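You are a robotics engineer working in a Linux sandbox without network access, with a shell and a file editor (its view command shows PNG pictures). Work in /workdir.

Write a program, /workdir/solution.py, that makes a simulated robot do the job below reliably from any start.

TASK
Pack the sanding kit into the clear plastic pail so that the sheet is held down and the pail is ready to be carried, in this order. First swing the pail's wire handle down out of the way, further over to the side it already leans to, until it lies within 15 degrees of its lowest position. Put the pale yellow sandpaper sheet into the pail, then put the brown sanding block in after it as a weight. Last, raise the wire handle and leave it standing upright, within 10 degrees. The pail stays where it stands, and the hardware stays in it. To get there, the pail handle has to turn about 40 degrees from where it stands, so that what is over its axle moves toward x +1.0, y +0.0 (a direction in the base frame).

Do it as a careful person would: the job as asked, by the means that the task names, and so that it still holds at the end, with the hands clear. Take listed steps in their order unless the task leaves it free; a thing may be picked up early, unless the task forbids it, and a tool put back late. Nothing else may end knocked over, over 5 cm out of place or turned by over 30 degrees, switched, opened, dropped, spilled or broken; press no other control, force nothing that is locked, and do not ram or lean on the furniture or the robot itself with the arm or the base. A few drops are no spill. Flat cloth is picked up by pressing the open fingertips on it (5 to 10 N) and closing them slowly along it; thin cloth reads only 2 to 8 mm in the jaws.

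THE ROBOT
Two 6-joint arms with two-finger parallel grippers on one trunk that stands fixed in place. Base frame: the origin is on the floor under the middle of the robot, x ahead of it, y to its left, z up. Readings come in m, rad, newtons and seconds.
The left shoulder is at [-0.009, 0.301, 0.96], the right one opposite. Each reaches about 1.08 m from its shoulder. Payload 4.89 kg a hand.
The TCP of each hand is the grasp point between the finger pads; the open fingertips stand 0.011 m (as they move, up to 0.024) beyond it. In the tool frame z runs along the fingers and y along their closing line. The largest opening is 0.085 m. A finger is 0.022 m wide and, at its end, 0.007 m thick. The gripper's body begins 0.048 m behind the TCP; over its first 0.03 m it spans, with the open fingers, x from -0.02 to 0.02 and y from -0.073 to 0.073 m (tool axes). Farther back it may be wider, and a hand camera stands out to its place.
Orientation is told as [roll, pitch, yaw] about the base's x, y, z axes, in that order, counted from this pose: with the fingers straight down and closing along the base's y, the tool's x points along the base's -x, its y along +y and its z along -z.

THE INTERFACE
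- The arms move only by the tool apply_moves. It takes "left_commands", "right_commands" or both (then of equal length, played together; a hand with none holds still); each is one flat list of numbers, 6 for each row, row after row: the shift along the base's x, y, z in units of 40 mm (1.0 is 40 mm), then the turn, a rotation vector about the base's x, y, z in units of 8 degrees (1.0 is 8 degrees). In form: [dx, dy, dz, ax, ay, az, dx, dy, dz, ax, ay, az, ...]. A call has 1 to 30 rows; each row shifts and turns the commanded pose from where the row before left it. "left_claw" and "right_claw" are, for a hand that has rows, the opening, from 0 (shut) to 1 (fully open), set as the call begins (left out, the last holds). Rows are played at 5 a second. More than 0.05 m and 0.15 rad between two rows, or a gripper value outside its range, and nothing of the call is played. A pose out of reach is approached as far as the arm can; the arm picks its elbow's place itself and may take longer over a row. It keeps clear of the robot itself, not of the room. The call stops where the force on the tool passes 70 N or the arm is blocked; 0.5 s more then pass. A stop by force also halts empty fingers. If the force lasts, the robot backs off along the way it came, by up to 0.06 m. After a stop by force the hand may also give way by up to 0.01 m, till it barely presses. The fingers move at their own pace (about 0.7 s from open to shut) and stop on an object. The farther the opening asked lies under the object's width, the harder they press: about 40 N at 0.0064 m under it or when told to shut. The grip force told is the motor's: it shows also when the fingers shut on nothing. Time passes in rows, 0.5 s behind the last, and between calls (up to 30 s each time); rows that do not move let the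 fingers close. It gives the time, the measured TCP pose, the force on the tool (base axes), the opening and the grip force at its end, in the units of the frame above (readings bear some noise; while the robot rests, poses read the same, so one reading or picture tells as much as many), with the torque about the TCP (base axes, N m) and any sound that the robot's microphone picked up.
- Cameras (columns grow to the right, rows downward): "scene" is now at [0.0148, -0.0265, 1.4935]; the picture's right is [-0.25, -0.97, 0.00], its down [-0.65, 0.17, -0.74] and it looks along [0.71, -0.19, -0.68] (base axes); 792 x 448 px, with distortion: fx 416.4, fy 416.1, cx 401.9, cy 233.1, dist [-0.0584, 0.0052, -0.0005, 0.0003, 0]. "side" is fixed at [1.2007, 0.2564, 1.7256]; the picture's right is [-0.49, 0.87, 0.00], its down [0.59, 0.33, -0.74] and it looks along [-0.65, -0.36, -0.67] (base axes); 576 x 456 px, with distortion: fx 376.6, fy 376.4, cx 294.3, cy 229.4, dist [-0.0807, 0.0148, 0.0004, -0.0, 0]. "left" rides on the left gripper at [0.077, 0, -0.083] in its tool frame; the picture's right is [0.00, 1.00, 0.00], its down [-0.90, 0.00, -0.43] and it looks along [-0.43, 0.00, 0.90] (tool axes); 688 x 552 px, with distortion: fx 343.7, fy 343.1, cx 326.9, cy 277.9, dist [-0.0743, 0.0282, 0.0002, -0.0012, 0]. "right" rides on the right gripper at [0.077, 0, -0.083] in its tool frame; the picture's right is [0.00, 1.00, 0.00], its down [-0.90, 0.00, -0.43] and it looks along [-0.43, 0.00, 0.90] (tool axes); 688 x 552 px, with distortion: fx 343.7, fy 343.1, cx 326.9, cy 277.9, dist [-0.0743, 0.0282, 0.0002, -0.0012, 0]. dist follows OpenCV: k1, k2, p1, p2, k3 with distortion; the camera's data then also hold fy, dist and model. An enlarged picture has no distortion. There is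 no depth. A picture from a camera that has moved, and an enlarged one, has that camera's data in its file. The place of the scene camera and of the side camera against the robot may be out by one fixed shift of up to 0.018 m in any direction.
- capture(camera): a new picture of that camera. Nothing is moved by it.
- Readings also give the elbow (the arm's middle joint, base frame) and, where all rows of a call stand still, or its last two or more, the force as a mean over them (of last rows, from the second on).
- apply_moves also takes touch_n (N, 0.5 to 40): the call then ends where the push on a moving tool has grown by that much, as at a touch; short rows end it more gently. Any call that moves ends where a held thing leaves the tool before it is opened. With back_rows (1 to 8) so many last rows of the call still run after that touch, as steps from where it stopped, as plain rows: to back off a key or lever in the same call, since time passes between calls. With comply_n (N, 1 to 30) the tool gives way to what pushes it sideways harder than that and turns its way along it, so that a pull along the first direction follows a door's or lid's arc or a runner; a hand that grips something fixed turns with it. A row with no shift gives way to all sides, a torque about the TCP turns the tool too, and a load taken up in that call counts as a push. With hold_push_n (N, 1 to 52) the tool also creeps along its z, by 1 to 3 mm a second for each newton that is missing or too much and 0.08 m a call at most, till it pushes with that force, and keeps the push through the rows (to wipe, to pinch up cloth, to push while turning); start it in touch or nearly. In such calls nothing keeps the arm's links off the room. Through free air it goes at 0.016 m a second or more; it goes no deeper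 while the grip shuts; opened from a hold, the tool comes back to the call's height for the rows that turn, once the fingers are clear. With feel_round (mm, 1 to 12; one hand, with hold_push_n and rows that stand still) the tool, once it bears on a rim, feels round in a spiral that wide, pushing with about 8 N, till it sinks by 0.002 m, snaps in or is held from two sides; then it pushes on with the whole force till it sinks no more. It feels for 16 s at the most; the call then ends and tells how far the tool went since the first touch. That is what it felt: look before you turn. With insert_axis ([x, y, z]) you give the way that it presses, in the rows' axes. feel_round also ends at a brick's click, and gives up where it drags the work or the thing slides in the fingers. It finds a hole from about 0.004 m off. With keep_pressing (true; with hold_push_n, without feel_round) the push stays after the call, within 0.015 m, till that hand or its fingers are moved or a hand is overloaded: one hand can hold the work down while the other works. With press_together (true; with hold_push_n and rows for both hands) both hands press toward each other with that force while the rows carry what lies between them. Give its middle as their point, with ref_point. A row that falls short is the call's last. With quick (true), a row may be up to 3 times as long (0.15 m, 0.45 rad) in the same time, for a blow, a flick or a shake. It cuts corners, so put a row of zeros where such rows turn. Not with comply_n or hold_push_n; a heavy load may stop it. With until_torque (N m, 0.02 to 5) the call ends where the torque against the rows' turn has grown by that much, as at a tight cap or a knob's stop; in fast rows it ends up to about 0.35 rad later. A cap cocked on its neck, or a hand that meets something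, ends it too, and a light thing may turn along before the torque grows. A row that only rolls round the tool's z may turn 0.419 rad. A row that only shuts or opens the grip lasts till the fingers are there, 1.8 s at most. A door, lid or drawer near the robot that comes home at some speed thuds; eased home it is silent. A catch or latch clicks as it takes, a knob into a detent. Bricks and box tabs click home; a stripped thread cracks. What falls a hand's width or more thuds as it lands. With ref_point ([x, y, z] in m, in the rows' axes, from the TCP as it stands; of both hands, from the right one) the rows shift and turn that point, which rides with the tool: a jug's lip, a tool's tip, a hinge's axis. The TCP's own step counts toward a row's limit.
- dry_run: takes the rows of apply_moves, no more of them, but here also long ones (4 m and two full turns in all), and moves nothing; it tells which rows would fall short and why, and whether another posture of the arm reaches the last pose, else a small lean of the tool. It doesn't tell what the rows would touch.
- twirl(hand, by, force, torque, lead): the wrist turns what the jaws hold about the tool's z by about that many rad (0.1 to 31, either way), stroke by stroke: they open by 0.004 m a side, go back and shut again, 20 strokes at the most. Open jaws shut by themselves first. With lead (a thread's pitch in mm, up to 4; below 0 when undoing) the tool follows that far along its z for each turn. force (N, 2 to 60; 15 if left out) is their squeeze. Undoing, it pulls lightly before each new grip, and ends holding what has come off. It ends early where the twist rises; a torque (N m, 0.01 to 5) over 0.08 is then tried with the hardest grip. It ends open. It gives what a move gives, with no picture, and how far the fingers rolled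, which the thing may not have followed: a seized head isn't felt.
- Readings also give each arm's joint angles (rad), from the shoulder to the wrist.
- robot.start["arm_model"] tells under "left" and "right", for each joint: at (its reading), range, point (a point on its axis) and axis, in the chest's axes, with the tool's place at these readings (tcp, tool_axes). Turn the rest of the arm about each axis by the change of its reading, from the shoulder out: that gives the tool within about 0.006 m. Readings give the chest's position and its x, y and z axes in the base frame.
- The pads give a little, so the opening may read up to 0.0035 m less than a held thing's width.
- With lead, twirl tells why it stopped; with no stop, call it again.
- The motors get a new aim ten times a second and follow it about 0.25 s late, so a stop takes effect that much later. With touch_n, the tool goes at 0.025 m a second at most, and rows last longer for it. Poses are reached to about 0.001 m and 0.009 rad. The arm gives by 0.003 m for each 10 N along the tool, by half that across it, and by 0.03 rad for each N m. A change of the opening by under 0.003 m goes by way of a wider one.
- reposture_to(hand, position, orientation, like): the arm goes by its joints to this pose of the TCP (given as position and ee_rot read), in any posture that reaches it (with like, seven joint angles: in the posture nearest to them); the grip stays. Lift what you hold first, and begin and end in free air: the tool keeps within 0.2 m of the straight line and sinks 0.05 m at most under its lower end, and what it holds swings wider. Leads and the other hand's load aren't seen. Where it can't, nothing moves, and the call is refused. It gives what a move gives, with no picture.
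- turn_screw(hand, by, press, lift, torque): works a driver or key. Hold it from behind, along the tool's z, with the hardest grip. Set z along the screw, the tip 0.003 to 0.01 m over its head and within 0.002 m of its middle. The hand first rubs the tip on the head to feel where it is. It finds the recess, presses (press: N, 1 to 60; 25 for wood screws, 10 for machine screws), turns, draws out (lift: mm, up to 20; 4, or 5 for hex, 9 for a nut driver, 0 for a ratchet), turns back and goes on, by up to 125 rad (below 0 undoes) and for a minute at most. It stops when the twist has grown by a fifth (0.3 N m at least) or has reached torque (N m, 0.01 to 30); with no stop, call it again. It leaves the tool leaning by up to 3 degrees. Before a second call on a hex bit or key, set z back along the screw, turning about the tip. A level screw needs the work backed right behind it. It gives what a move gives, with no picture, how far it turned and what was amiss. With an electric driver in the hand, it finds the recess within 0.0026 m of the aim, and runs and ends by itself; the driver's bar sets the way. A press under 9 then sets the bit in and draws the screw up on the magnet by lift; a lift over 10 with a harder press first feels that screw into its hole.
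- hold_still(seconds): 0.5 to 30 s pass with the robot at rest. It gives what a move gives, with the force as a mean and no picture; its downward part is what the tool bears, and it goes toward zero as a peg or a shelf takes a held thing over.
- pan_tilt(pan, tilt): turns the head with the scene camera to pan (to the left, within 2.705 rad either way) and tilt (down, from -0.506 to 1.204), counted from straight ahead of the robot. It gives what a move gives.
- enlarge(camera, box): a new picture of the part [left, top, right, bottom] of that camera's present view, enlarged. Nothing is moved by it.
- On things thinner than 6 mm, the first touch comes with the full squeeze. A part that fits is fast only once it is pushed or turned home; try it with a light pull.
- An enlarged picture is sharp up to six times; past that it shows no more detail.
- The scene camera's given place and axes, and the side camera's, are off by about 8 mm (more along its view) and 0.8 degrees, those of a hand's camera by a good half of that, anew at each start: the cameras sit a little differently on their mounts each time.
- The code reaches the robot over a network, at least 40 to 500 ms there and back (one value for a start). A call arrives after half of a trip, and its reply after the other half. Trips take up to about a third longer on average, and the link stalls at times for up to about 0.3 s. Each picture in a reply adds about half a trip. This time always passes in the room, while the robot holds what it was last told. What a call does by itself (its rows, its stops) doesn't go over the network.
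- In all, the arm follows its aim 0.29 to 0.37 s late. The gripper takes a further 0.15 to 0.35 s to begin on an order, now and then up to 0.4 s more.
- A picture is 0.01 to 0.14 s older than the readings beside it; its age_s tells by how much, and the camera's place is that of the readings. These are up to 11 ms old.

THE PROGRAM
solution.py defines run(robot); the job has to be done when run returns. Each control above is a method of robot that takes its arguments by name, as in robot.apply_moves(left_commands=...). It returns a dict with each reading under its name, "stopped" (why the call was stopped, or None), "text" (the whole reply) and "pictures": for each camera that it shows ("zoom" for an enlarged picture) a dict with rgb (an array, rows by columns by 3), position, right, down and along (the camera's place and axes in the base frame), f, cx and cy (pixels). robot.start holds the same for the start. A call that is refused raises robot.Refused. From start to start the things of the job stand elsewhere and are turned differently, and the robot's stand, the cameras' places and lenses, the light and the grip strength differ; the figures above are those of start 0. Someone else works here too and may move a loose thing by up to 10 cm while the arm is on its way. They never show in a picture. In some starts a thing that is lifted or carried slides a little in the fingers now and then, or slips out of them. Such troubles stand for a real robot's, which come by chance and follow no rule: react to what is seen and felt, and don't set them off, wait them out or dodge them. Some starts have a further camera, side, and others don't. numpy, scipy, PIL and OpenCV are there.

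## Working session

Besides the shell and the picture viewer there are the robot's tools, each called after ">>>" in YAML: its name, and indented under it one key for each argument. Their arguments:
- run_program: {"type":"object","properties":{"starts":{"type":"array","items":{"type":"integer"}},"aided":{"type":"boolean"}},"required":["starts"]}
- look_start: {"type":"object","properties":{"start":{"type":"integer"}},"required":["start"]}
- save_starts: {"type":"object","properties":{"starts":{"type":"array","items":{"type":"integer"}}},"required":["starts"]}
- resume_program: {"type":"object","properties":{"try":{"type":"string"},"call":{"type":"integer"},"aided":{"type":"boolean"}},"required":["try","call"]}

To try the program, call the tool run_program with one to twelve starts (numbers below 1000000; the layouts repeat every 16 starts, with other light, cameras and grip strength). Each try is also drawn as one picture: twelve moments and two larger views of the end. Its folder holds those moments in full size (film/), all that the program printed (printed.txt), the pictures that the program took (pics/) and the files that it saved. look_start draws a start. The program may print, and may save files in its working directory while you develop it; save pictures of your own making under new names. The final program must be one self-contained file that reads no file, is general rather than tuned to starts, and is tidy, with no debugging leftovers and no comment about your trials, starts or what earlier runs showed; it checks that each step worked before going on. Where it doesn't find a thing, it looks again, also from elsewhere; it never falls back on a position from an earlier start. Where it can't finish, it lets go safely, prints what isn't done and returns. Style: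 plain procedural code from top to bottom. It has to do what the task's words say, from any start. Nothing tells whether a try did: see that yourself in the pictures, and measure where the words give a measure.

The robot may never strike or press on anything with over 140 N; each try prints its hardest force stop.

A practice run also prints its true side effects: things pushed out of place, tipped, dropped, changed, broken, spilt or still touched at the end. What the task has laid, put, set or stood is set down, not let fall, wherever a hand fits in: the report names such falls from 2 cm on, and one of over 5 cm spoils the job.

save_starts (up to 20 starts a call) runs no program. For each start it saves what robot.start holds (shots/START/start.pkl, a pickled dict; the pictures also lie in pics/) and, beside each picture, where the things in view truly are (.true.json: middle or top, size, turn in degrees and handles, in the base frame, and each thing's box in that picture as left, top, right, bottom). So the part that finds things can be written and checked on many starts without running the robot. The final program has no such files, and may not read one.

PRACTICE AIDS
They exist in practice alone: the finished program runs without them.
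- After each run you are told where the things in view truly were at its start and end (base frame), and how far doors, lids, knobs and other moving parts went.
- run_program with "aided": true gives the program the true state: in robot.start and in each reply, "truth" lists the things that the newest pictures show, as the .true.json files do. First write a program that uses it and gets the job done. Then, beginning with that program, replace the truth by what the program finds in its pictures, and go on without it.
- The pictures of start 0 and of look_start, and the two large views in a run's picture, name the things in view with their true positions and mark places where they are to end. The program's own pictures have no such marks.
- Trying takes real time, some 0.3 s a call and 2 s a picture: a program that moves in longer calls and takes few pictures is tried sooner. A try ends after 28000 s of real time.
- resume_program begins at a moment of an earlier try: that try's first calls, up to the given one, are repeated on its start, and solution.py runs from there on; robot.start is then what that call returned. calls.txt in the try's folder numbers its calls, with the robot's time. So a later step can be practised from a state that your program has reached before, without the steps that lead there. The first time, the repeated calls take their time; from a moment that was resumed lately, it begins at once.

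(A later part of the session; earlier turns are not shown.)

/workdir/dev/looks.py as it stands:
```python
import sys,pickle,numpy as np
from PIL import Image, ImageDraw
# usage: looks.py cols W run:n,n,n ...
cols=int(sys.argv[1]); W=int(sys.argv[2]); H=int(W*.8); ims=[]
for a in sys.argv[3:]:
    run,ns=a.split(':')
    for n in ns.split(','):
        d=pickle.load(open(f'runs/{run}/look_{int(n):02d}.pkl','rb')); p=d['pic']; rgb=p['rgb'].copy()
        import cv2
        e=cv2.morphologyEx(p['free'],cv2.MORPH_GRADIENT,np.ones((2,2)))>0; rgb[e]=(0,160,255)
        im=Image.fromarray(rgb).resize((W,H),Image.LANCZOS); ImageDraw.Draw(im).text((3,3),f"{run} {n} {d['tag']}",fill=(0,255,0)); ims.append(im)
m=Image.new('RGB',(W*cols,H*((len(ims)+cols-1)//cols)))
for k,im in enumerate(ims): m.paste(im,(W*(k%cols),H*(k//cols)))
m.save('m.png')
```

>>> run_program:
  starts: [7,11,6,12,13,14]
  aided: true

```text
start 7: the program ran to its end; ended at 305 s after 171 calls; force stops 0; side effects: none; picture: runs/011_start7/film.png
truly, at the start (base frame, m): pail handle middle [0.642, -0.247, 1.203], turned to 35.0 degrees (shut -80.0, open 80.0); sandpaper sheet middle [0.94, 0.02, 0.9]; clear pail middle [0.57, -0.245, 1.012], turned 88.0 degrees; sanding block middle [0.71, 0.127, 0.915], turned -24.0 degrees
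truly, at the end (base frame, m): pail handle middle [0.581, -0.224, 1.226], turned to 1.8 degrees (shut -80.0, open 80.0); sandpaper sheet middle [0.574, -0.209, 0.916]; clear pail middle [0.577, -0.224, 1.012], turned 88.0 degrees; sanding block middle [0.57, -0.203, 0.964], turned 64.0 degrees; number 2 battery pack middle [0.475, -0.535, 0.925], turned 95.0 degrees; number 3 battery pack middle [0.57, -0.445, 0.925], turned -170.0 degrees; water pump pliers middle [0.574, -0.624, 0.908], turned 170.0 degrees; number 1 battery pack middle [0.65, -0.535, 0.925], turned 172.0 degrees; impact driver direction switch middle [0.536, -0.786, 0.931], slid to 0.0 (shut -0.005, open 0.005); impact driver middle [0.518, -0.806, 0.933], turned -22.0 degrees
truly, parts that move: pail handle turns from -80 (shut) to 80 (open) degrees: 35 at the start, 1.8 to 80 on the way, 1.8 at the end; tape measure lock slides from 0 (shut) to 10 (open) mm: 0 at the start, 0 to 0 on the way, 0 at the end; tape measure hook slides from 0 (shut) to 1000 (open) mm: -0 at the start, -0 to -0 on the way, -0 at the end; impact driver direction switch slides from -5 (shut) to 5 (open) mm: 0 at the start, 0 to 0 on the way, 0 at the end
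Trying the block again: the left hand did not arrive: it fell short
Trying the block again: the left hand did not arrive: stopped in row 7 (left hand): the held thing left the tool; the commanded pose is now the measured one
Trying the block again: the left hand did not arrive: it fell short
The kit is packed and the handle stands upright.

start 11: the program ran to its end; ended at 164 s after 86 calls; force stops 0; side effects: none; picture: runs/011_start11/film.png
truly, at the start (base frame, m): pail handle middle [0.592, -0.197, 1.203], turned to 35.0 degrees (shut -80.0, open 80.0); sandpaper sheet middle [0.89, 0.07, 0.9]; clear pail middle [0.52, -0.195, 1.012], turned 88.0 degrees; sanding block middle [0.643, 0.114, 0.915], turned 13.0 degrees; angle bracket middle [0.488, -0.254, 0.934], turned 110.0 degrees; number 3 battery pack middle [0.52, -0.395, 0.925], turned -170.0 degrees
truly, at the end (base frame, m): pail handle middle [0.525, -0.195, 1.226], turned to 1.2 degrees (shut -80.0, open 80.0); sandpaper sheet middle [0.511, -0.179, 0.909]; clear pail middle [0.523, -0.195, 1.012], turned 88.0 degrees; sanding block middle [0.529, -0.173, 0.93], turned 89.0 degrees; number 2 battery pack middle [0.425, -0.485, 0.925], turned 95.0 degrees; water pump pliers middle [0.524, -0.574, 0.908], turned 170.0 degrees; number 1 battery pack middle [0.6, -0.485, 0.925], turned 172.0 degrees; impact driver direction switch middle [0.486, -0.736, 0.931], slid to 0.0 (shut -0.005, open 0.005); impact driver chuck middle [0.545, -0.724, 0.93], turned to 0.0 degrees (shut 0.0, open 360.0); impact driver middle [0.468, -0.756, 0.933], turned -22.0 degrees; impact driver trigger middle [0.495, -0.76, 0.932], slid to -0.0 (shut 0.0, open 0.008); number 3 battery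 pack middle [0.52, -0.395, 0.925], turned -170.0 degrees
truly, parts that move: pail handle turns from -80 (shut) to 80 (open) degrees: 35 at the start, 1.2 to 80 on the way, 1.2 at the end; tape measure lock slides from 0 (shut) to 10 (open) mm: 0 at the start, 0 to 0 on the way, 0 at the end; impact driver direction switch slides from -5 (shut) to 5 (open) mm: 0 at the start, 0 to 0 on the way, 0 at the end; impact driver chuck turns from 0 (shut) to 360 (open) degrees: 0 at the start, 0 to 0 on the way, 0 at the end; impact driver trigger slides from 0 (shut) to 8 (open) mm: -0 at the start, -0 to -0 on the way, -0 at the end
The kit is packed and the handle stands upright.

start 6: the program ran to its end; ended at 202 s after 111 calls; force stops 0; side effects: none; picture: runs/011_start6/film.png
truly, at the start (base frame, m): pail handle middle [0.592, -0.197, 1.203], turned to 35.0 degrees (shut -80.0, open 80.0); sandpaper sheet middle [0.89, 0.07, 0.9]; clear pail middle [0.52, -0.195, 1.012], turned 88.0 degrees; sanding block middle [0.668, 0.128, 0.915], turned -175.0 degrees; angle bracket middle [0.488, -0.254, 0.934], turned 110.0 degrees; number 3 battery pack middle [0.52, -0.395, 0.925], turned -170.0 degrees
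truly, at the end (base frame, m): pail handle middle [0.524, -0.195, 1.226], turned to -0.2 degrees (shut -80.0, open 80.0); sandpaper sheet middle [0.517, -0.177, 0.908]; clear pail middle [0.525, -0.195, 1.012], turned 88.0 degrees; sanding block middle [0.524, -0.175, 0.927], turned -92.0 degrees; number 2 battery pack middle [0.425, -0.485, 0.925], turned 95.0 degrees; water pump pliers middle [0.524, -0.574, 0.908], turned 170.0 degrees; number 1 battery pack middle [0.6, -0.485, 0.925], turned 172.0 degrees; impact driver direction switch middle [0.486, -0.736, 0.931], slid to 0.0 (shut -0.005, open 0.005); impact driver chuck middle [0.545, -0.724, 0.93], turned to 0.0 degrees (shut 0.0, open 360.0); impact driver middle [0.468, -0.756, 0.933], turned -22.0 degrees; impact driver trigger middle [0.495, -0.76, 0.932], slid to -0.0 (shut 0.0, open 0.008); number 3 battery pack middle [0.52, -0.395, 0.925], turned -170.0 degrees
truly, parts that move: pail handle turns from -80 (shut) to 80 (open) degrees: 35 at the start, -0.3 to 80 on the way, -0.2 at the end; tape measure lock slides from 0 (shut) to 10 (open) mm: 0 at the start, 0 to 0 on the way, 0 at the end; tape measure hook slides from 0 (shut) to 1000 (open) mm: -0 at the start, -0 to -0 on the way, -0 at the end; impact driver direction switch slides from -5 (shut) to 5 (open) mm: 0 at the start, 0 to 0 on the way, 0 at the end; impact driver chuck turns from 0 (shut) to 360 (open) degrees: 0 at the start, 0 to 0 on the way, 0 at the end; impact driver trigger slides from 0 (shut) to 8 (open) mm: -0 at the start, -0 to -0 on the way, -0 at the end
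Trying the block again: the left hand did not arrive: stopped in row 10 (left hand): the held thing left the tool; the commanded pose is now the measured one
The kit is packed and the handle stands upright.

start 12: the program ran to its end; ended at 168 s after 87 calls; force stops 0; side effects: none; picture: runs/011_start12/film.png
truly, at the start (base frame, m): pail handle middle [0.592, -0.197, 1.203], turned to 35.0 degrees (shut -80.0, open 80.0); sandpaper sheet middle [0.89, 0.07, 0.9]; clear pail middle [0.52, -0.195, 1.012], turned 88.0 degrees; sanding block middle [0.598, 0.18, 0.915], turned -15.0 degrees; angle bracket middle [0.488, -0.254, 0.934], turned 110.0 degrees; number 3 battery pack middle [0.52, -0.395, 0.925], turned -170.0 degrees
truly, at the end (base frame, m): pail handle middle [0.525, -0.194, 1.226], turned to -0.2 degrees (shut -80.0, open 80.0); sandpaper sheet middle [0.524, -0.174, 0.913]; clear pail middle [0.526, -0.194, 1.012], turned 88.0 degrees; sanding block middle [0.533, -0.174, 0.926], turned 90.0 degrees; number 2 battery pack middle [0.425, -0.485, 0.925], turned 95.0 degrees; water pump pliers middle [0.524, -0.574, 0.908], turned 170.0 degrees; number 1 battery pack middle [0.6, -0.485, 0.925], turned 172.0 degrees; impact driver direction switch middle [0.486, -0.736, 0.931], slid to 0.0 (shut -0.005, open 0.005); impact driver chuck middle [0.545, -0.724, 0.93], turned to 0.0 degrees (shut 0.0, open 360.0); impact driver middle [0.468, -0.756, 0.933], turned -22.0 degrees; impact driver trigger middle [0.495, -0.76, 0.932], slid to -0.0 (shut 0.0, open 0.008); number 3 battery pack middle [0.52, -0.395, 0.925], turned -170.0 degrees
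truly, parts that move: pail handle turns from -80 (shut) to 80 (open) degrees: 35 at the start, -0.3 to 80 on the way, -0.2 at the end; tape measure lock slides from 0 (shut) to 10 (open) mm: 0 at the start, 0 to 0 on the way, 0 at the end; tape measure hook slides from 0 (shut) to 1000 (open) mm: -0 at the start, -0 to -0 on the way, -0 at the end; impact driver chuck turns from 0 (shut) to 360 (open) degrees: 0 at the start, 0 to 0 on the way, 0 at the end; impact driver trigger slides from 0 (shut) to 8 (open) mm: -0 at the start, -0 to -0 on the way, -0 at the end; impact driver direction switch slides from -5 (shut) to 5 (open) mm: 0 at the start, 0 to 0 on the way, 0 at the end
The kit is packed and the handle stands upright.

start 13: the program ran to its end; ended at 171 s after 95 calls; force stops 0; side effects: none; picture: runs/011_start13/film.png
truly, at the start (base frame, m): pail handle middle [0.592, -0.197, 1.203], turned to 35.0 degrees (shut -80.0, open 80.0); sandpaper sheet middle [0.89, 0.07, 0.9]; clear pail middle [0.52, -0.195, 1.012], turned 88.0 degrees; sanding block middle [0.444, 0.131, 0.915], turned 110.0 degrees; angle bracket middle [0.488, -0.254, 0.934], turned 110.0 degrees; number 2 battery pack middle [0.425, -0.485, 0.925], turned 95.0 degrees
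truly, at the end (base frame, m): pail handle middle [0.526, -0.194, 1.226], turned to 0.7 degrees (shut -80.0, open 80.0); sandpaper sheet middle [0.527, -0.174, 0.911]; clear pail middle [0.524, -0.194, 1.012], turned 88.0 degrees; sanding block middle [0.533, -0.172, 0.929], turned 89.0 degrees; number 2 battery pack middle [0.425, -0.485, 0.925], turned 95.0 degrees; water pump pliers middle [0.524, -0.574, 0.908], turned 170.0 degrees; number 1 battery pack middle [0.6, -0.485, 0.925], turned 172.0 degrees; impact driver direction switch middle [0.486, -0.736, 0.931], slid to 0.0 (shut -0.005, open 0.005); impact driver chuck middle [0.545, -0.724, 0.93], turned to 0.0 degrees (shut 0.0, open 360.0); impact driver middle [0.468, -0.756, 0.933], turned -22.0 degrees; impact driver trigger middle [0.495, -0.76, 0.932], slid to -0.0 (shut 0.0, open 0.008); number 3 battery pack middle [0.52, -0.395, 0.925], turned -170.0 degrees
truly, parts that move: pail handle turns from -80 (shut) to 80 (open) degrees: 35 at the start, 0.7 to 80 on the way, 0.7 at the end; tape measure lock slides from 0 (shut) to 10 (open) mm: 0 at the start, 0 to 0 on the way, 0 at the end; tape measure hook slides from 0 (shut) to 1000 (open) mm: -0 at the start, -0 to -0 on the way, -0 at the end; impact driver direction switch slides from -5 (shut) to 5 (open) mm: 0 at the start, 0 to 0 on the way, 0 at the end; impact driver chuck turns from 0 (shut) to 360 (open) degrees: 0 at the start, 0 to 0 on the way, 0 at the end; impact driver trigger slides from 0 (shut) to 8 (open) mm: -0 at the start, -0 to -0 on the way, -0 at the end
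The kit is packed and the handle stands upright.

start 14: the program ran to its end; ended at 175 s after 88 calls; force stops 0; side effects: none; picture: runs/011_start14/film.png
truly, at the start (base frame, m): pail handle middle [0.592, -0.197, 1.203], turned to 35.0 degrees (shut -80.0, open 80.0); sandpaper sheet middle [0.89, 0.07, 0.9]; clear pail middle [0.52, -0.195, 1.012], turned 88.0 degrees; sanding block middle [0.563, 0.19, 0.915], turned 36.0 degrees
truly, at the end (base frame, m): pail handle middle [0.526, -0.196, 1.226], turned to 0.7 degrees (shut -80.0, open 80.0); sandpaper sheet middle [0.522, -0.175, 0.912]; clear pail middle [0.524, -0.196, 1.012], turned 88.0 degrees; sanding block middle [0.536, -0.175, 0.933], turned 84.0 degrees; number 2 battery pack middle [0.425, -0.485, 0.925], turned 95.0 degrees; water pump pliers middle [0.524, -0.574, 0.908], turned 170.0 degrees; number 1 battery pack middle [0.6, -0.485, 0.925], turned 172.0 degrees; impact driver direction switch middle [0.486, -0.736, 0.931], slid to 0.0 (shut -0.005, open 0.005); impact driver chuck middle [0.545, -0.724, 0.93], turned to 0.0 degrees (shut 0.0, open 360.0); impact driver middle [0.468, -0.756, 0.933], turned -22.0 degrees; impact driver trigger middle [0.495, -0.76, 0.932], slid to -0.0 (shut 0.0, open 0.008); number 3 battery pack middle [0.52, -0.395, 0.925], turned -170.0 degrees
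truly, parts that move: pail handle turns from -80 (shut) to 80 (open) degrees: 35 at the start, 0.7 to 80 on the way, 0.7 at the end; tape measure lock slides from 0 (shut) to 10 (open) mm: 0 at the start, 0 to 0 on the way, 0 at the end; tape measure hook slides from 0 (shut) to 1000 (open) mm: -0 at the start, -0 to -0 on the way, -0 at the end; impact driver chuck turns from 0 (shut) to 360 (open) degrees: 0 at the start, 0 to 0 on the way, 0 at the end; impact driver direction switch slides from -5 (shut) to 5 (open) mm: 0 at the start, 0 to 0 on the way, 0 at the end; impact driver trigger slides from 0 (shut) to 8 (open) mm: -0 at the start, -0 to -0 on the way, -0 at the end
The kit is packed and the handle stands upright.
```

```bash
cd /workdir; grep -n "" runs/011_start7/log.txt | awk -F: '$1>=70' | grep -v "look_around" | sed -e "s/'pail hand.*'sandpaper'/'sp'/" | cut -c1-215 | head -120
```

```text
70:PRINT Trying the block again: the left hand did not arrive: it fell short
71: 55 t102.4 l set_opening<let_go n2 {'t_claw': 1.0} p[0.6063, -0.1369, 1.2473] r[-4.1, 15.7, 59.6] F[-0.9, -0.2, 0.5] o0.0851 g0  
72: 56 t107.2 l move<park n20  p[0.4895, 0.5701, 1.3203] r[-0.3, -0.1, -0.2] F[-0.6, 0.5, 1.0] o0.0851 g0  
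85:      agreed_on {'centre': [0.709, 0.128, 0.9], 'yaw': 156.037, 'length': 0.111, 'width': 0.061, 'fill': 0.977, 'size': [0.11, 0.062, 0.03], 'score': 9.262}
86: 69 t127.5 r move<park n12  p[0.4895, -0.5703, 1.3212] r[0.0, -0.1, 0.0] F[-1.7, 0.9, 0.3] o0.0854 g0  
87: 70 t130.9 l move<close_in n13 {'t_claw': 1.0} p[0.7092, 0.1272, 1.2429] r[-0.1, 0.2, -24.0] F[0.2, 0.0, 0.7] o0.0851 g0  
88:    look 28 left close_in<pick_block {'sp': ([0.574, -0.228, 0.912], None), 'clear pai': ([0.574, -0.245, 1.012], 88.0), 'sanding b': ([0.71, 0.127, 0.915], -24.0)}
89:      see_block {'centre': [0.709, 0.127, 0.9], 'yaw': 155.376, 'length': 0.11, 'width': 0.064, 'fill': 0.974, 'size': [0.11, 0.062, 0.03], 'score': 0.943}
90: 72 t133.3 l move<close_in n7 {'t_claw': 1.0} p[0.709, 0.1269, 0.9621] r[-0.2, 0.1, -24.5] F[0.6, 0.3, -0.5] o0.0851 g0  
91:    look 29 left close_in<pick_block {'sp': ([0.574, -0.228, 0.912], None), 'clear pai': ([0.574, -0.245, 1.012], 88.0), 'sanding b': ([0.657, 0.125, 0.915], -26.0)}
92:      see_block {'centre': [0.662, 0.126, 0.9], 'yaw': 154.44, 'length': 0.107, 'width': 0.061, 'fill': 0.981, 'size': [0.11, 0.062, 0.03], 'score': 0.936}
93: 74 t135.9 l move<close_in n8 {'t_claw': 1.0} p[0.7089, 0.1268, 1.2442] r[0.0, -0.3, -24.9] F[-0.9, -0.4, 0.3] o0.0851 g0  
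94:    look 30 left close_in<pick_block {'sp': ([0.574, -0.228, 0.912], None), 'clear pai': ([0.574, -0.245, 1.012], 88.0), 'sanding b': ([0.647, 0.125, 0.915], -26.0)}
95:      see_block {'centre': [0.645, 0.125, 0.9], 'yaw': 154.134, 'length': 0.111, 'width': 0.064, 'fill': 0.984, 'size': [0.11, 0.062, 0.03], 'score': 0.952}
96: 76 t137.3 l move<close_in n2 {'t_claw': 1.0} p[0.6448, 0.1244, 1.242] r[0.0, -0.1, -25.4] F[0.0, 1.2, -0.9] o0.0851 g0  
97:    look 31 left close_in<pick_block {'sp': ([0.574, -0.228, 0.912], None), 'clear pai': ([0.574, -0.245, 1.012], 88.0), 'sanding b': ([0.647, 0.125, 0.915], -26.0)}
98:      see_block {'centre': [0.645, 0.125, 0.9], 'yaw': 154.134, 'length': 0.11, 'width': 0.063, 'fill': 0.984, 'size': [0.11, 0.062, 0.03], 'score': 0.965}
99: 78 t139.7 l move<close_in n7 {'t_claw': 1.0} p[0.6449, 0.1258, 0.964] r[-0.1, -0.1, -25.9] F[-0.8, 1.0, 0.5] o0.0851 g0  
100:    look 32 left close_in<pick_block {'sp': ([0.574, -0.228, 0.912], None), 'clear pai': ([0.574, -0.245, 1.012], 88.0), 'sanding b': ([0.647, 0.125, 0.915], -26.0)}
101:      see_block {'centre': [0.645, 0.125, 0.9], 'yaw': 153.435, 'length': 0.106, 'width': 0.061, 'fill': 0.994, 'size': [0.11, 0.062, 0.03], 'score': 0.934}
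102: 80 t141.1 l move<pick_block n1  p[0.6451, 0.1238, 0.9624] r[0.3, 0.3, -26.8] F[-0.4, 0.1, -0.2] o0.0851 g0  
103: 81 t143.8 l feel<pick_block n10 {'ouch_n': 5} p[0.6452, 0.1236, 0.9228] r[-0.1, 0.0, -26.5] F[1.1, -0.6, 0.4] o0.0851 g0  
104: 82 t145.5 l set_opening<pick_block n2 {'t_claw': 0.59} p[0.6452, 0.1235, 0.9231] r[-0.1, 0.0, -26.5] F[-0.3, 0.2, 0.5] o0.0620 g40  
105: 83 t146.9 l move<carry n3  p[0.6445, 0.1239, 0.9777] r[-0.1, 0.0, -26.5] F[-0.4, -0.3, 0.0] o0.0620 g41  
106: 84 t148.9 l move<carry n19  p[0.6344, 0.0694, 1.1344] r[0.2, -0.3, 10.3] F[0.4, 0.4, -1.6] o0.0502 g0 stopped in row 7 (left hand): the held thing left the tool; the commanded pose is now the measured one 
107:time: 148.9
108:left_position: [0.6344, 0.0694, 1.1344]
109:left_ee_rot: [0.003, -0.005, 0.179]
110:left_wrist_force: [0.4, 0.4, -1.6]
111:left_moment: [-0.02, 0.05, 0.01]
112:left_opening: 0.0502
113:left_gripper_force: 0.1
114:left_joint angles: [0.351, 0.405, 0.0, 1.101, 1.508, 1.578, 0.531]
115:left_elbow: [0.2139, 0.3551, 1.3523]
116:right_position: [0.4906, -0.5699, 1.3206]
117:right_ee_rot: [-0.003, 0.004, 0.002]
118:right_wrist_force: [-0.2, -0.3, -0.4]
119:right_moment: [0.0, 0.11, 0.0]
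120:right_opening: 0.0854
121:right_gripper_force: 0.1
122:right_joint angles: [-0.632, -0.031, 0.0, 1.131, 1.098, 1.574, -0.635]
123:right_elbow: [0.053, -0.4052, 1.3844]
124:left joints allow a turn about the tool's z of: [3.491, -2.443]
125:chest position: [0.0007, 0.0, 0.9599]
126:chest axes: [[1.0, -0.0002, -0.0005], [0.0002, 1.0, -0.0002], [0.0005, 0.0002, 1.0]]
127:head pan, tilt: [-0.405, 0.773]
128:stopped in row 7 (left hand): the held thing left the tool; the commande
129:PRINT Trying the block again: the left hand did not arrive: stopped in row 7 (left hand): the held thing left the tool; the commanded pose is now the measured one
130: 85 t150.4 l set_opening<let_go n2 {'t_claw': 0.76} p[0.6333, 0.0698, 1.1355] r[0.1, -0.5, 10.1] F[0.1, 0.2, -0.1] o0.0645 g0  
131: 86 t151.9 l move<let_go n4  p[0.6324, 0.0687, 1.2287] r[0.1, -0.6, 10.1] F[-0.6, 0.0, 0.1] o0.0645 g0  
132: 87 t156.0 l move<park n17  p[0.4885, 0.5699, 1.3213] r[0.0, -0.1, 0.1] F[-0.2, -0.6, -0.2] o0.0645 g0  
145:      agreed_on {'centre': [0.642, 0.114, 0.9], 'yaw': 160.346, 'length': 0.108, 'width': 0.062, 'fill': 0.985, 'size': [0.11, 0.062, 0.03], 'score': 10.058}
146:100 t176.2 r move<park n12  p[0.4898, -0.5708, 1.3191] r[0.4, 0.0, -0.2] F[1.4, -0.8, 0.6] o0.0854 g0  
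147:101 t179.4 l move<close_in n12 {'t_claw': 1.0} p[0.6419, 0.114, 1.2434] r[-0.1, 0.1, -19.5] F[0.9, 0.2, 0.2] o0.0857 g0  
148:    look 41 left close_in<pick_block {'sp': ([0.574, -0.228, 0.912], None), 'clear pai': ([0.574, -0.245, 1.012], 88.0), 'sanding b': ([0.643, 0.114, 0.915], -20.0)}
149:      see_block {'centre': [0.642, 0.114, 0.9], 'yaw': 160.346, 'length': 0.11, 'width': 0.064, 'fill': 0.983, 'size': [0.11, 0.062, 0.03], 'score': 0.959}
150:103 t182.0 l move<close_in n8 {'t_claw': 1.0} p[0.6418, 0.1121, 0.9639] r[-0.1, 0.1, -19.4] F[-0.4, -0.8, 0.5] o0.0857 g0  
151:    look 42 left close_in<pick_block {'sp': ([0.574, -0.228, 0.912], None), 'clear pai': ([0.574, -0.245, 1.012], 88.0), 'sanding b': ([0.643, 0.114, 0.915], -20.0)}
152:      see_block {'centre': [0.642, 0.114, 0.9], 'yaw': 160.346, 'length': 0.107, 'width': 0.061, 'fill': 0.986, 'size': [0.11, 0.062, 0.03], 'score': 0.934}
153:105 t183.2 l move<pick_block n1  p[0.6193, 0.1221, 0.9618] r[0.3, -0.5, -19.9] F[0.8, 0.0, -0.5] o0.0857 g0  
154:106 t186.2 l feel<pick_block n10 {'ouch_n': 5} p[0.6197, 0.1222, 0.924] r[0.0, 0.4, -19.5] F[-0.5, 0.1, -0.6] o0.0857 g0  
155:107 t187.9 l set_opening<pick_block n2 {'t_claw': 0.59} p[0.6197, 0.1222, 0.9241] r[0.0, 0.4, -19.5] F[0.2, 0.1, 0.4] o0.0620 g40  
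156:108 t189.2 l move<carry n3  p[0.6184, 0.1219, 0.9769] r[-0.1, 0.0, -19.5] F[0.9, -0.1, 0.4] o0.0620 g41  
157:109 t193.6 l move<carry n18  p[0.5718, -0.2245, 1.25] r[-4.5, 20.2, 87.5] F[-0.3, -0.3, -0.3] o0.0620 g41  
158:    look 43 left put_in<pack {'sp': ([0.574, -0.228, 0.912], None), 'clear pai': ([0.574, -0.245, 1.012], 88.0), 'sanding b': ([0.575, -0.246, 1.196], -54.0)}
159:      see_pail {'centre': [0.573, -0.245, 0.9], 'axle': 87.5, 'score': 0.535}
160:111 t197.5 l move<carry n12  p[0.5721, -0.2245, 1.0127] r[-0.9, 1.0, 87.4] F[-1.0, -0.4, 36.3] o0.0620 g41  
161:PRINT Trying the block again: the left hand did not arrive: it fell short
162:112 t202.8 l move<put_back n23  p[0.6198, 0.1224, 1.2231] r[0.7, -1.0, -19.7] F[-0.1, 0.7, 1.2] o0.0620 g41  
163:113 t203.8 l move<put_back n1  p[0.6185, 0.122, 1.2429] r[0.2, 0.1, -19.7] F[0.2, -0.3, -0.8] o0.0620 g41  
164:114 t206.7 l move<put_back n11  p[0.6226, 0.1209, 0.9913] r[0.0, -1.1, -19.7] F[0.4, -0.6, 36.6] o0.0620 g41  
165:115 t207.6 l move<put_back n1  p[0.6211, 0.1217, 0.9824] r[0.1, -0.9, -19.7] F[1.5, -0.4, 56.3] o0.0624 g41  
166:116 t208.7 l feel<put_back n15 {'ouch_n': 4} p[0.622, 0.1221, 0.9827] r[0.1, -1.0, -19.7] F[-0.4, -1.1, 4.5] o0.0624 g41 TOUCH 
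167:117 t210.6 l set_opening<let_go n2 {'t_claw': 0.9} p[0.622, 0.1221, 0.9827] r[0.1, -1.0, -19.7] F[-0.3, -0.5, -0.3] o0.0769 g0  
168:118 t213.4 l move<let_go n10  p[0.617, 0.1223, 1.2284] r[0.1, -1.0, -19.7] F[0.0, 0.0, -0.5] o0.0769 g0  
169:119 t217.1 l move<park n15  p[0.4904, 0.5709, 1.3201] r[-0.1, 0.1, -0.1] F[-0.2, 0.2, 0.9] o0.0769 g0  
182:      agreed_on {'centre': [0.634, 0.119, 0.9], 'yaw': 69.444, 'length': 0.062, 'width': 0.029, 'fill': 0.963, 'size': [0.062, 0.03, 0.11], 'score': 9.109}
183:132 t235.8 r move<park n12  p[0.4897, -0.5688, 1.3208] r[0.6, 0.1, 0.3] F[0.5, -0.1, -0.1] o0.0854 g0  
184:133 t237.4 l move<close_in n4 {'t_claw': 1.0} p[0.6337, 0.119, 1.3226] r[0.0, 0.1, 69.4] F[0.4, -0.7, -0.9] o0.0852 g0  
185:    look 52 left close_in<pick_block {'sp': ([0.576, -0.208, 0.916], None), 'clear pai': ([0.576, -0.225, 1.012], 88.0), 'sanding b': ([0.635, 0.117, 0.955], 160.0)}
186:      see_block {'centre': [0.633, 0.118, 0.9], 'yaw': 69.444, 'length': 0.063, 'width': 0.031, 'fill': 0.952, 'size': [0.062, 0.03, 0.11], 'score': 0.926}
187:135 t239.8 l move<close_in n7 {'t_claw': 1.0} p[0.6334, 0.118, 1.0437] r[0.0, -0.2, 69.4] F[0.3, 0.0, 0.0] o0.0852 g0  
188:    look 53 left close_in<pick_block {'sp': ([0.576, -0.208, 0.916], None), 'clear pai': ([0.576, -0.225, 1.012], 88.0), 'sanding b': ([0.635, 0.117, 0.955], 160.0)}
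189:      see_block {'centre': [0.633, 0.118, 0.9], 'yaw': 70.71, 'length': 0.061, 'width': 0.029, 'fill': 0.973, 'size': [0.062, 0.03, 0.11], 'score': 0.948}
190:137 t241.1 l move<pick_block n1  p[0.629, 0.1048, 1.0427] r[-0.1, 0.1, 70.9] F[0.0, 0.3, -0.2] o0.0852 g0  
191:138 t243.8 l feel<pick_block n10 {'ouch_n': 5} p[0.629, 0.1048, 1.0029] r[0.0, 0.1, 70.8] F[0.4, -0.3, -0.4] o0.0852 g0  
192:139 t245.9 l set_opening<pick_block n2 {'t_claw': 0.21} p[0.6291, 0.1048, 1.003] r[0.0, 0.1, 70.8] F[0.4, 0.8, -0.3] o0.0298 g41  
193:140 t247.2 l move<carry n3  p[0.6281, 0.1042, 1.0578] r[0.0, 0.1, 70.8] F[0.8, -0.2, -0.9] o0.0298 g41  
194:141 t250.6 l move<carry n13  p[0.5713, -0.2246, 1.2518] r[-4.7, 19.9, 87.3] F[0.2, -0.6, 0.4] o0.0298 g41  
195:    look 54 left put_in<pack {'sp': ([0.576, -0.208, 0.916], None), 'clear pai': ([0.576, -0.225, 1.012], 88.0), 'sanding b': ([0.575, -0.228, 1.202], -77.0)}
196:      see_pail {'centre': [0.576, -0.225, 0.9], 'axle': 87.5, 'score': 0.373}
197:143 t252.8 l move<inspect_pail n3  p[0.6255, -0.2173, 1.3186] r[-15.0, 31.1, 87.6] F[0.6, 0.1, 0.6] o0.0298 g41  
198:    look 55 left inspect_pail<put_in {'sp': ([0.576, -0.208, 0.916], None), 'clear pai': ([0.576, -0.225, 1.012], 88.0), 'sanding b': ([0.638, -0.23, 1.272], -64.0)}
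199:145 t254.6 l move<inspect_pail n4  p[0.5042, -0.2131, 1.3198] r[-5.3, 21.2, 87.2] F[-0.1, 1.0, -0.9] o0.0298 g41  
200:    look 56 left inspect_pail<put_in {'sp': ([0.576, -0.208, 0.916], None), 'clear pai': ([0.576, -0.225, 1.012], 88.0), 'sanding b': ([0.509, -0.217, 1.271], -77.0)}
201:      see_pail {'centre': [0.576, -0.227, 0.9], 'axle': 87.0, 'score': 0.316}
202:      see_handle 80.0
203:147 t256.9 l move<carry n3  p[0.5749, -0.2052, 1.2513] r[-3.3, 18.8, 86.8] F[0.3, 0.3, 0.1] o0.0298 g41  
204:148 t259.2 l move<carry n8  p[0.5739, -0.2045, 1.07] r[0.0, 0.2, 87.4] F[0.8, 0.6, -0.5] o0.0298 g41  
205:149 t263.4 l feel<put_in n18 {'ouch_n': 5} p[0.5737, -0.2064, 1.0135] r[-0.1, -0.2, 87.0] F[-0.2, -0.3, -0.2] o0.0298 g41 TOUCH 
206:150 t264.9 l set_opening<put_in n2 {'t_claw': 0.52} p[0.5738, -0.2064, 1.0137] r[-0.1, -0.2, 87.0] F[-0.1, -0.9, 0.3] o0.0436 g0  
207:151 t267.2 l move<put_in n8  p[0.5747, -0.2065, 1.1592] r[-0.6, 5.4, 87.0] F[-0.1, 0.2, 0.1] o0.0436 g0  
208:    look 57 left put_in<pack {'sp': ([0.573, -0.21, 0.916], None), 'clear pai': ([0.576, -0.225, 1.012], 88.0), 'sanding b': ([0.569, -0.204, 0.964], 65.0)}
209:153 t268.9 l move<put_in n4  p[0.5733, -0.2047, 1.2503] r[-3.2, 18.4, 87.1] F[-0.4, -0.3, -0.6] o0.0436 g0  
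210:    look 58 left put_in<pack {'sp': ([0.573, -0.21, 0.916], None), 'clear pai': ([0.576, -0.225, 1.012], 88.0), 'sanding b': ([0.569, -0.204, 0.964], 65.0)}
211:      agreed_on {'centre': [0.565, -0.208, 0.9], 'yaw': 90.0, 'length': 0.06, 'width': 0.03, 'fill': 1.062, 'size': [0.062, 0.03, 0.11], 'score': 5.088}
212:155 t274.8 l move<park n22  p[0.4864, 0.5692, 1.3193] r[-0.3, 0.3, -0.3] F[-1.0, 0.1, 0.8] o0.0436 g0  
213:156 t278.3 r move<inspect_pail n14 {'t_claw': 1.0} p[0.5034, -0.2536, 1.3198] r[-0.2, 14.9, -92.9] F[0.1, 0.2, -0.8] o0.0854 g0  
214:    look 59 right inspect_pail<swing_handle {'sp': ([0.573, -0.21, 0.916], None), 'clear pai': ([0.576, -0.225, 1.012], 88.0), 'sanding b': ([0.569, -0.204, 0.964], 65.0)}
215:158 t280.0 r move<inspect_pail n4 {'t_claw': 1.0} p[0.6243, -0.2587, 1.3186] r[0.1, 15.0, -93.1] F[0.0, 0.4, -0.5] o0.0854 g0  
216:    look 60 right inspect_pail<swing_handle {'sp': ([0.573, -0.21, 0.916], None), 'clear pai': ([0.576, -0.225, 1.012], 88.0), 'sanding b': ([0.569, -0.204, 0.964], 65.0)}
217:      see_pail {'centre': [0.576, -0.225, 0.9], 'axle': 87.0, 'score': 0.592}
218:      see_handle 78.0
219:160 t282.8 r move<turn_handle n5 {'t_claw': 0.35} p[0.7299, -0.2326, 1.1786] r[-13.1, 0.0, -93.1] F[-1.2, 0.7, 0.0] o0.0296 g0  
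220:    look 61 right turn_handle<swing_handle {'sp': ([0.573, -0.21, 0.916], None), 'clear pai': ([0.576, -0.225, 1.012], 88.0), 'sanding b': ([0.569, -0.204, 0.964], 65.0)}
221:      see_handle 78.0
222:162 t284.9 r move<turn_handle n5  p[0.7221, -0.2332, 1.1393] r[-13.2, 0.0, -93.1] F[-0.4, 0.4, 0.6] o0.0296 g0  
223:163 t287.2 r set_opening<turn_handle n2 {'t_claw': 0.1} p[0.7221, -0.2332, 1.1391] r[-12.7, -0.1, -92.9] F[-0.2, -0.5, -1.3] o0.0123 g17  
224:164 t291.9 r turn_handle<swing_handle n20  p[0.5684, -0.2256, 1.2512] r[64.9, 0.0, -92.7] F[0.4, -1.0, -1.8] o0.0123 g17  
225:165 t293.7 r set_opening<turn_handle n2 {'t_claw': 0.35} p[0.5685, -0.2256, 1.2512] r[64.9, 0.0, -92.7] F[-1.2, 0.7, -0.4] o0.0297 g0  
```

View /workdir/runs/011_start7/film.png

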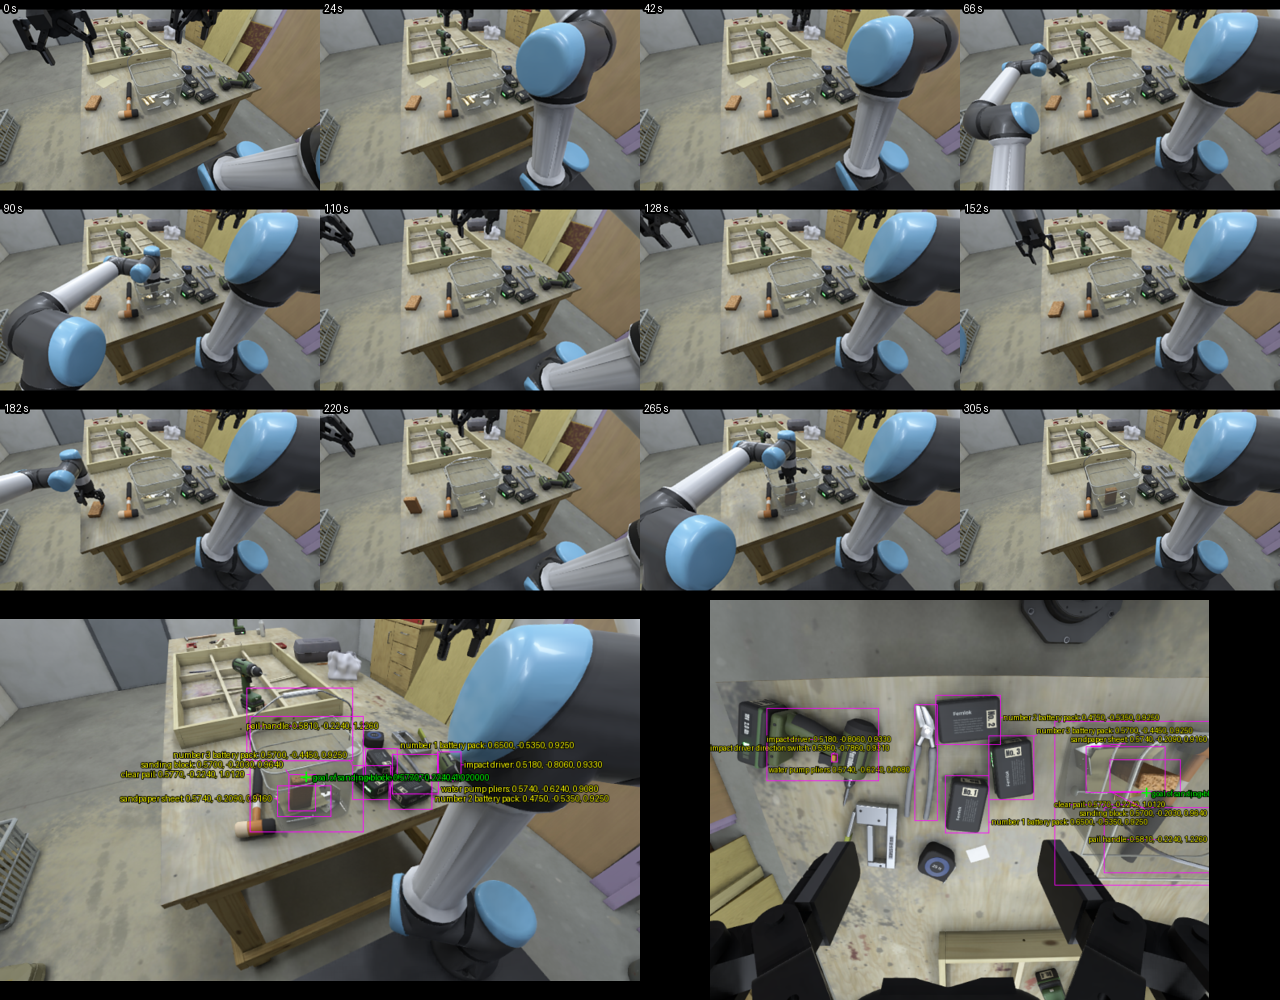

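```bash
cd /workdir; grep -n "" runs/011_start7/log.txt | sed -n 62,70p | sed -e "s/'pail hand.*'sandpaper'/'sp'/" | cut -c1-215; cat runs/011_start7/calls.txt | sed -n 52,56p | cut -c1-900; echo; grep -n "carry\|feel<put\|put_in<\|agreed" runs/011_start6/log.txt | sed -e "s/'pail hand.*'sandpaper'/'sp'/" | cut -c1-215; python dev/looks.py 3 560 011_start7:43,54,57 011_start12:22,23,24
```

```text
62: 49 t92.2 l set_opening<put_in n2 {'t_claw': 0.65} p[0.5751, -0.2284, 0.9433] r[-0.1, 0.2, 87.5] F[-0.2, 0.3, 1.2] o0.0555 g0  
63: 50 t94.9 l move<put_in n10  p[0.5748, -0.2283, 1.1595] r[-3.3, 8.3, 87.3] F[0.2, -0.2, -0.3] o0.0555 g0  
64:    look 18 left put_in<pack {'sp': ([0.574, -0.228, 0.912], None), 'clear pai': ([0.574, -0.245, 1.012], 88.0), 'sanding b': ([0.71, 0.127, 0.915], -24.0)}
65: 52 t96.6 l move<put_in n4  p[0.5734, -0.2279, 1.2495] r[-5.1, 20.7, 87.5] F[0.0, 0.1, 0.4] o0.0555 g0  
66:    look 19 left put_in<pack {'sp': ([0.574, -0.228, 0.912], None), 'clear pai': ([0.574, -0.245, 1.012], 88.0), 'sanding b': ([0.71, 0.127, 0.915], -24.0)}
67:      agreed_on {'centre': [0.572, -0.224, 0.9], 'yaw': 83.29, 'length': 0.146, 'width': 0.088, 'fill': 0.912, 'score': 4.509}
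68:      agreed_on {'centre': [0.709, 0.128, 0.9], 'yaw': 155.556, 'length': 0.111, 'width': 0.061, 'fill': 0.982, 'size': [0.11, 0.062, 0.03], 'score': 10.673}
69: 54 t101.3 l move<close_in n18 {'t_claw': 1.0} p[0.6066, -0.1369, 1.2474] r[-4.2, 15.7, 59.6] F[0.2, 0.5, -0.7] o0.0851 g0  
70:PRINT Trying the block again: the left hand did not arrive: it fell short
52 96.6 s apply_moves
53 96.7 s capture
54 101.3 s apply_moves
55 102.4 s apply_moves
56 107.2 s apply_moves

40:      agreed_on {'centre': [0.891, 0.068, 0.901], 'yaw': 117.474, 'length': 0.152, 'width': 0.115, 'fill': 0.908, 'score': 8.571}
55: 43 t73.3 l move<carry n3  p[0.8856, 0.0763, 0.9675] r[-0.5, 4.8, 117.4] F[0.1, -0.4, 0.6] o0.0016 g21  
56: 44 t77.7 l move<carry n18  p[0.5221, -0.1791, 1.2492] r[0.1, 15.3, 88.3] F[0.2, 0.0, 0.3] o0.0016 g21  
57:    look 17 left put_in<pack {'sp': ([0.522, -0.188, 1.222], None), 'clear pai': ([0.52, -0.195, 1.012], 88.0), 'sanding b': ([0.668, 0.128, 0.915], -175.0)}
59: 46 t81.5 l move<carry n11  p[0.5211, -0.1786, 1.014] r[0.1, -0.1, 88.1] F[0.5, -0.6, 0.2] o0.0016 g21  
60: 47 t85.9 l feel<put_in n18 {'ouch_n': 3} p[0.5215, -0.1781, 0.9412] r[-0.3, 0.0, 88.1] F[0.1, 0.1, 0.2] o0.0016 g21  
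63:    look 18 left put_in<pack {'sp': ([0.519, -0.179, 0.914], None), 'clear pai': ([0.52, -0.195, 1.012], 88.0), 'sanding b': ([0.668, 0.128, 0.915], -175.0)}
65:    look 19 left put_in<pack {'sp': ([0.519, -0.179, 0.914], None), 'clear pai': ([0.52, -0.195, 1.012], 88.0), 'sanding b': ([0.668, 0.128, 0.915], -175.0)}
66:      agreed_on {'centre': [0.519, -0.175, 0.901], 'yaw': 83.019, 'length': 0.147, 'width': 0.09, 'fill': 0.93, 'score': 4.566}
67:      agreed_on {'centre': [0.668, 0.13, 0.901], 'yaw': 5.711, 'length': 0.11, 'width': 0.062, 'fill': 0.98, 'size': [0.11, 0.062, 0.03], 'score': 9.485}
77: 60 t109.2 l move<carry n3  p[0.6667, 0.1305, 0.9785] r[-0.2, 0.2, 5.0] F[-0.2, 0.1, 0.0] o0.0622 g21  
78: 61 t111.6 l move<carry n16  p[0.6435, 0.0719, 1.1988] r[0.1, 0.0, 43.6] F[1.6, 1.2, -2.0] o0.0502 g0 stopped in row 10 (left hand): the held thing left the tool; the commanded pose is now the measured one 
117:      agreed_on {'centre': [0.657, 0.107, 0.901], 'yaw': 21.161, 'length': 0.109, 'width': 0.063, 'fill': 0.986, 'size': [0.11, 0.062, 0.03], 'score': 9.653}
128: 85 t149.3 l move<carry n3  p[0.6552, 0.1075, 0.978] r[-0.1, 0.3, 21.2] F[0.7, -0.5, -0.1] o0.0620 g21  
129: 86 t153.4 l move<carry n16  p[0.5196, -0.1748, 1.2514] r[0.0, 14.7, 87.8] F[0.3, 0.3, -0.2] o0.0620 g20  
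130:    look 32 left put_in<pack {'sp': ([0.519, -0.179, 0.914], None), 'clear pai': ([0.52, -0.195, 1.012], 88.0), 'sanding b': ([0.52, -0.177, 1.243], -92.0)}
132: 88 t157.3 l move<carry n12  p[0.5192, -0.1753, 0.9925] r[0.0, 0.1, 87.8] F[-0.1, 0.3, -1.4] o0.0620 g20  
133: 89 t161.1 l feel<put_in n18 {'ouch_n': 5} p[0.5188, -0.175, 0.9394] r[0.1, 0.1, 88.3] F[-0.6, 0.3, -0.5] o0.0620 g21 TOUCH 
136:    look 33 left put_in<pack {'sp': ([0.514, -0.176, 0.908], None), 'clear pai': ([0.52, -0.195, 1.012], 88.0), 'sanding b': ([0.52, -0.175, 0.928], -92.0)}
138:    look 34 left put_in<pack {'sp': ([0.514, -0.176, 0.908], None), 'clear pai': ([0.52, -0.195, 1.012], 88.0), 'sanding b': ([0.52, -0.175, 0.928], -92.0)}
139:      agreed_on {'centre': [0.519, -0.172, 0.901], 'yaw': 88.21, 'length': 0.113, 'width': 0.065, 'fill': 0.998, 'size': [0.11, 0.062, 0.03], 'score': 4.631}
```

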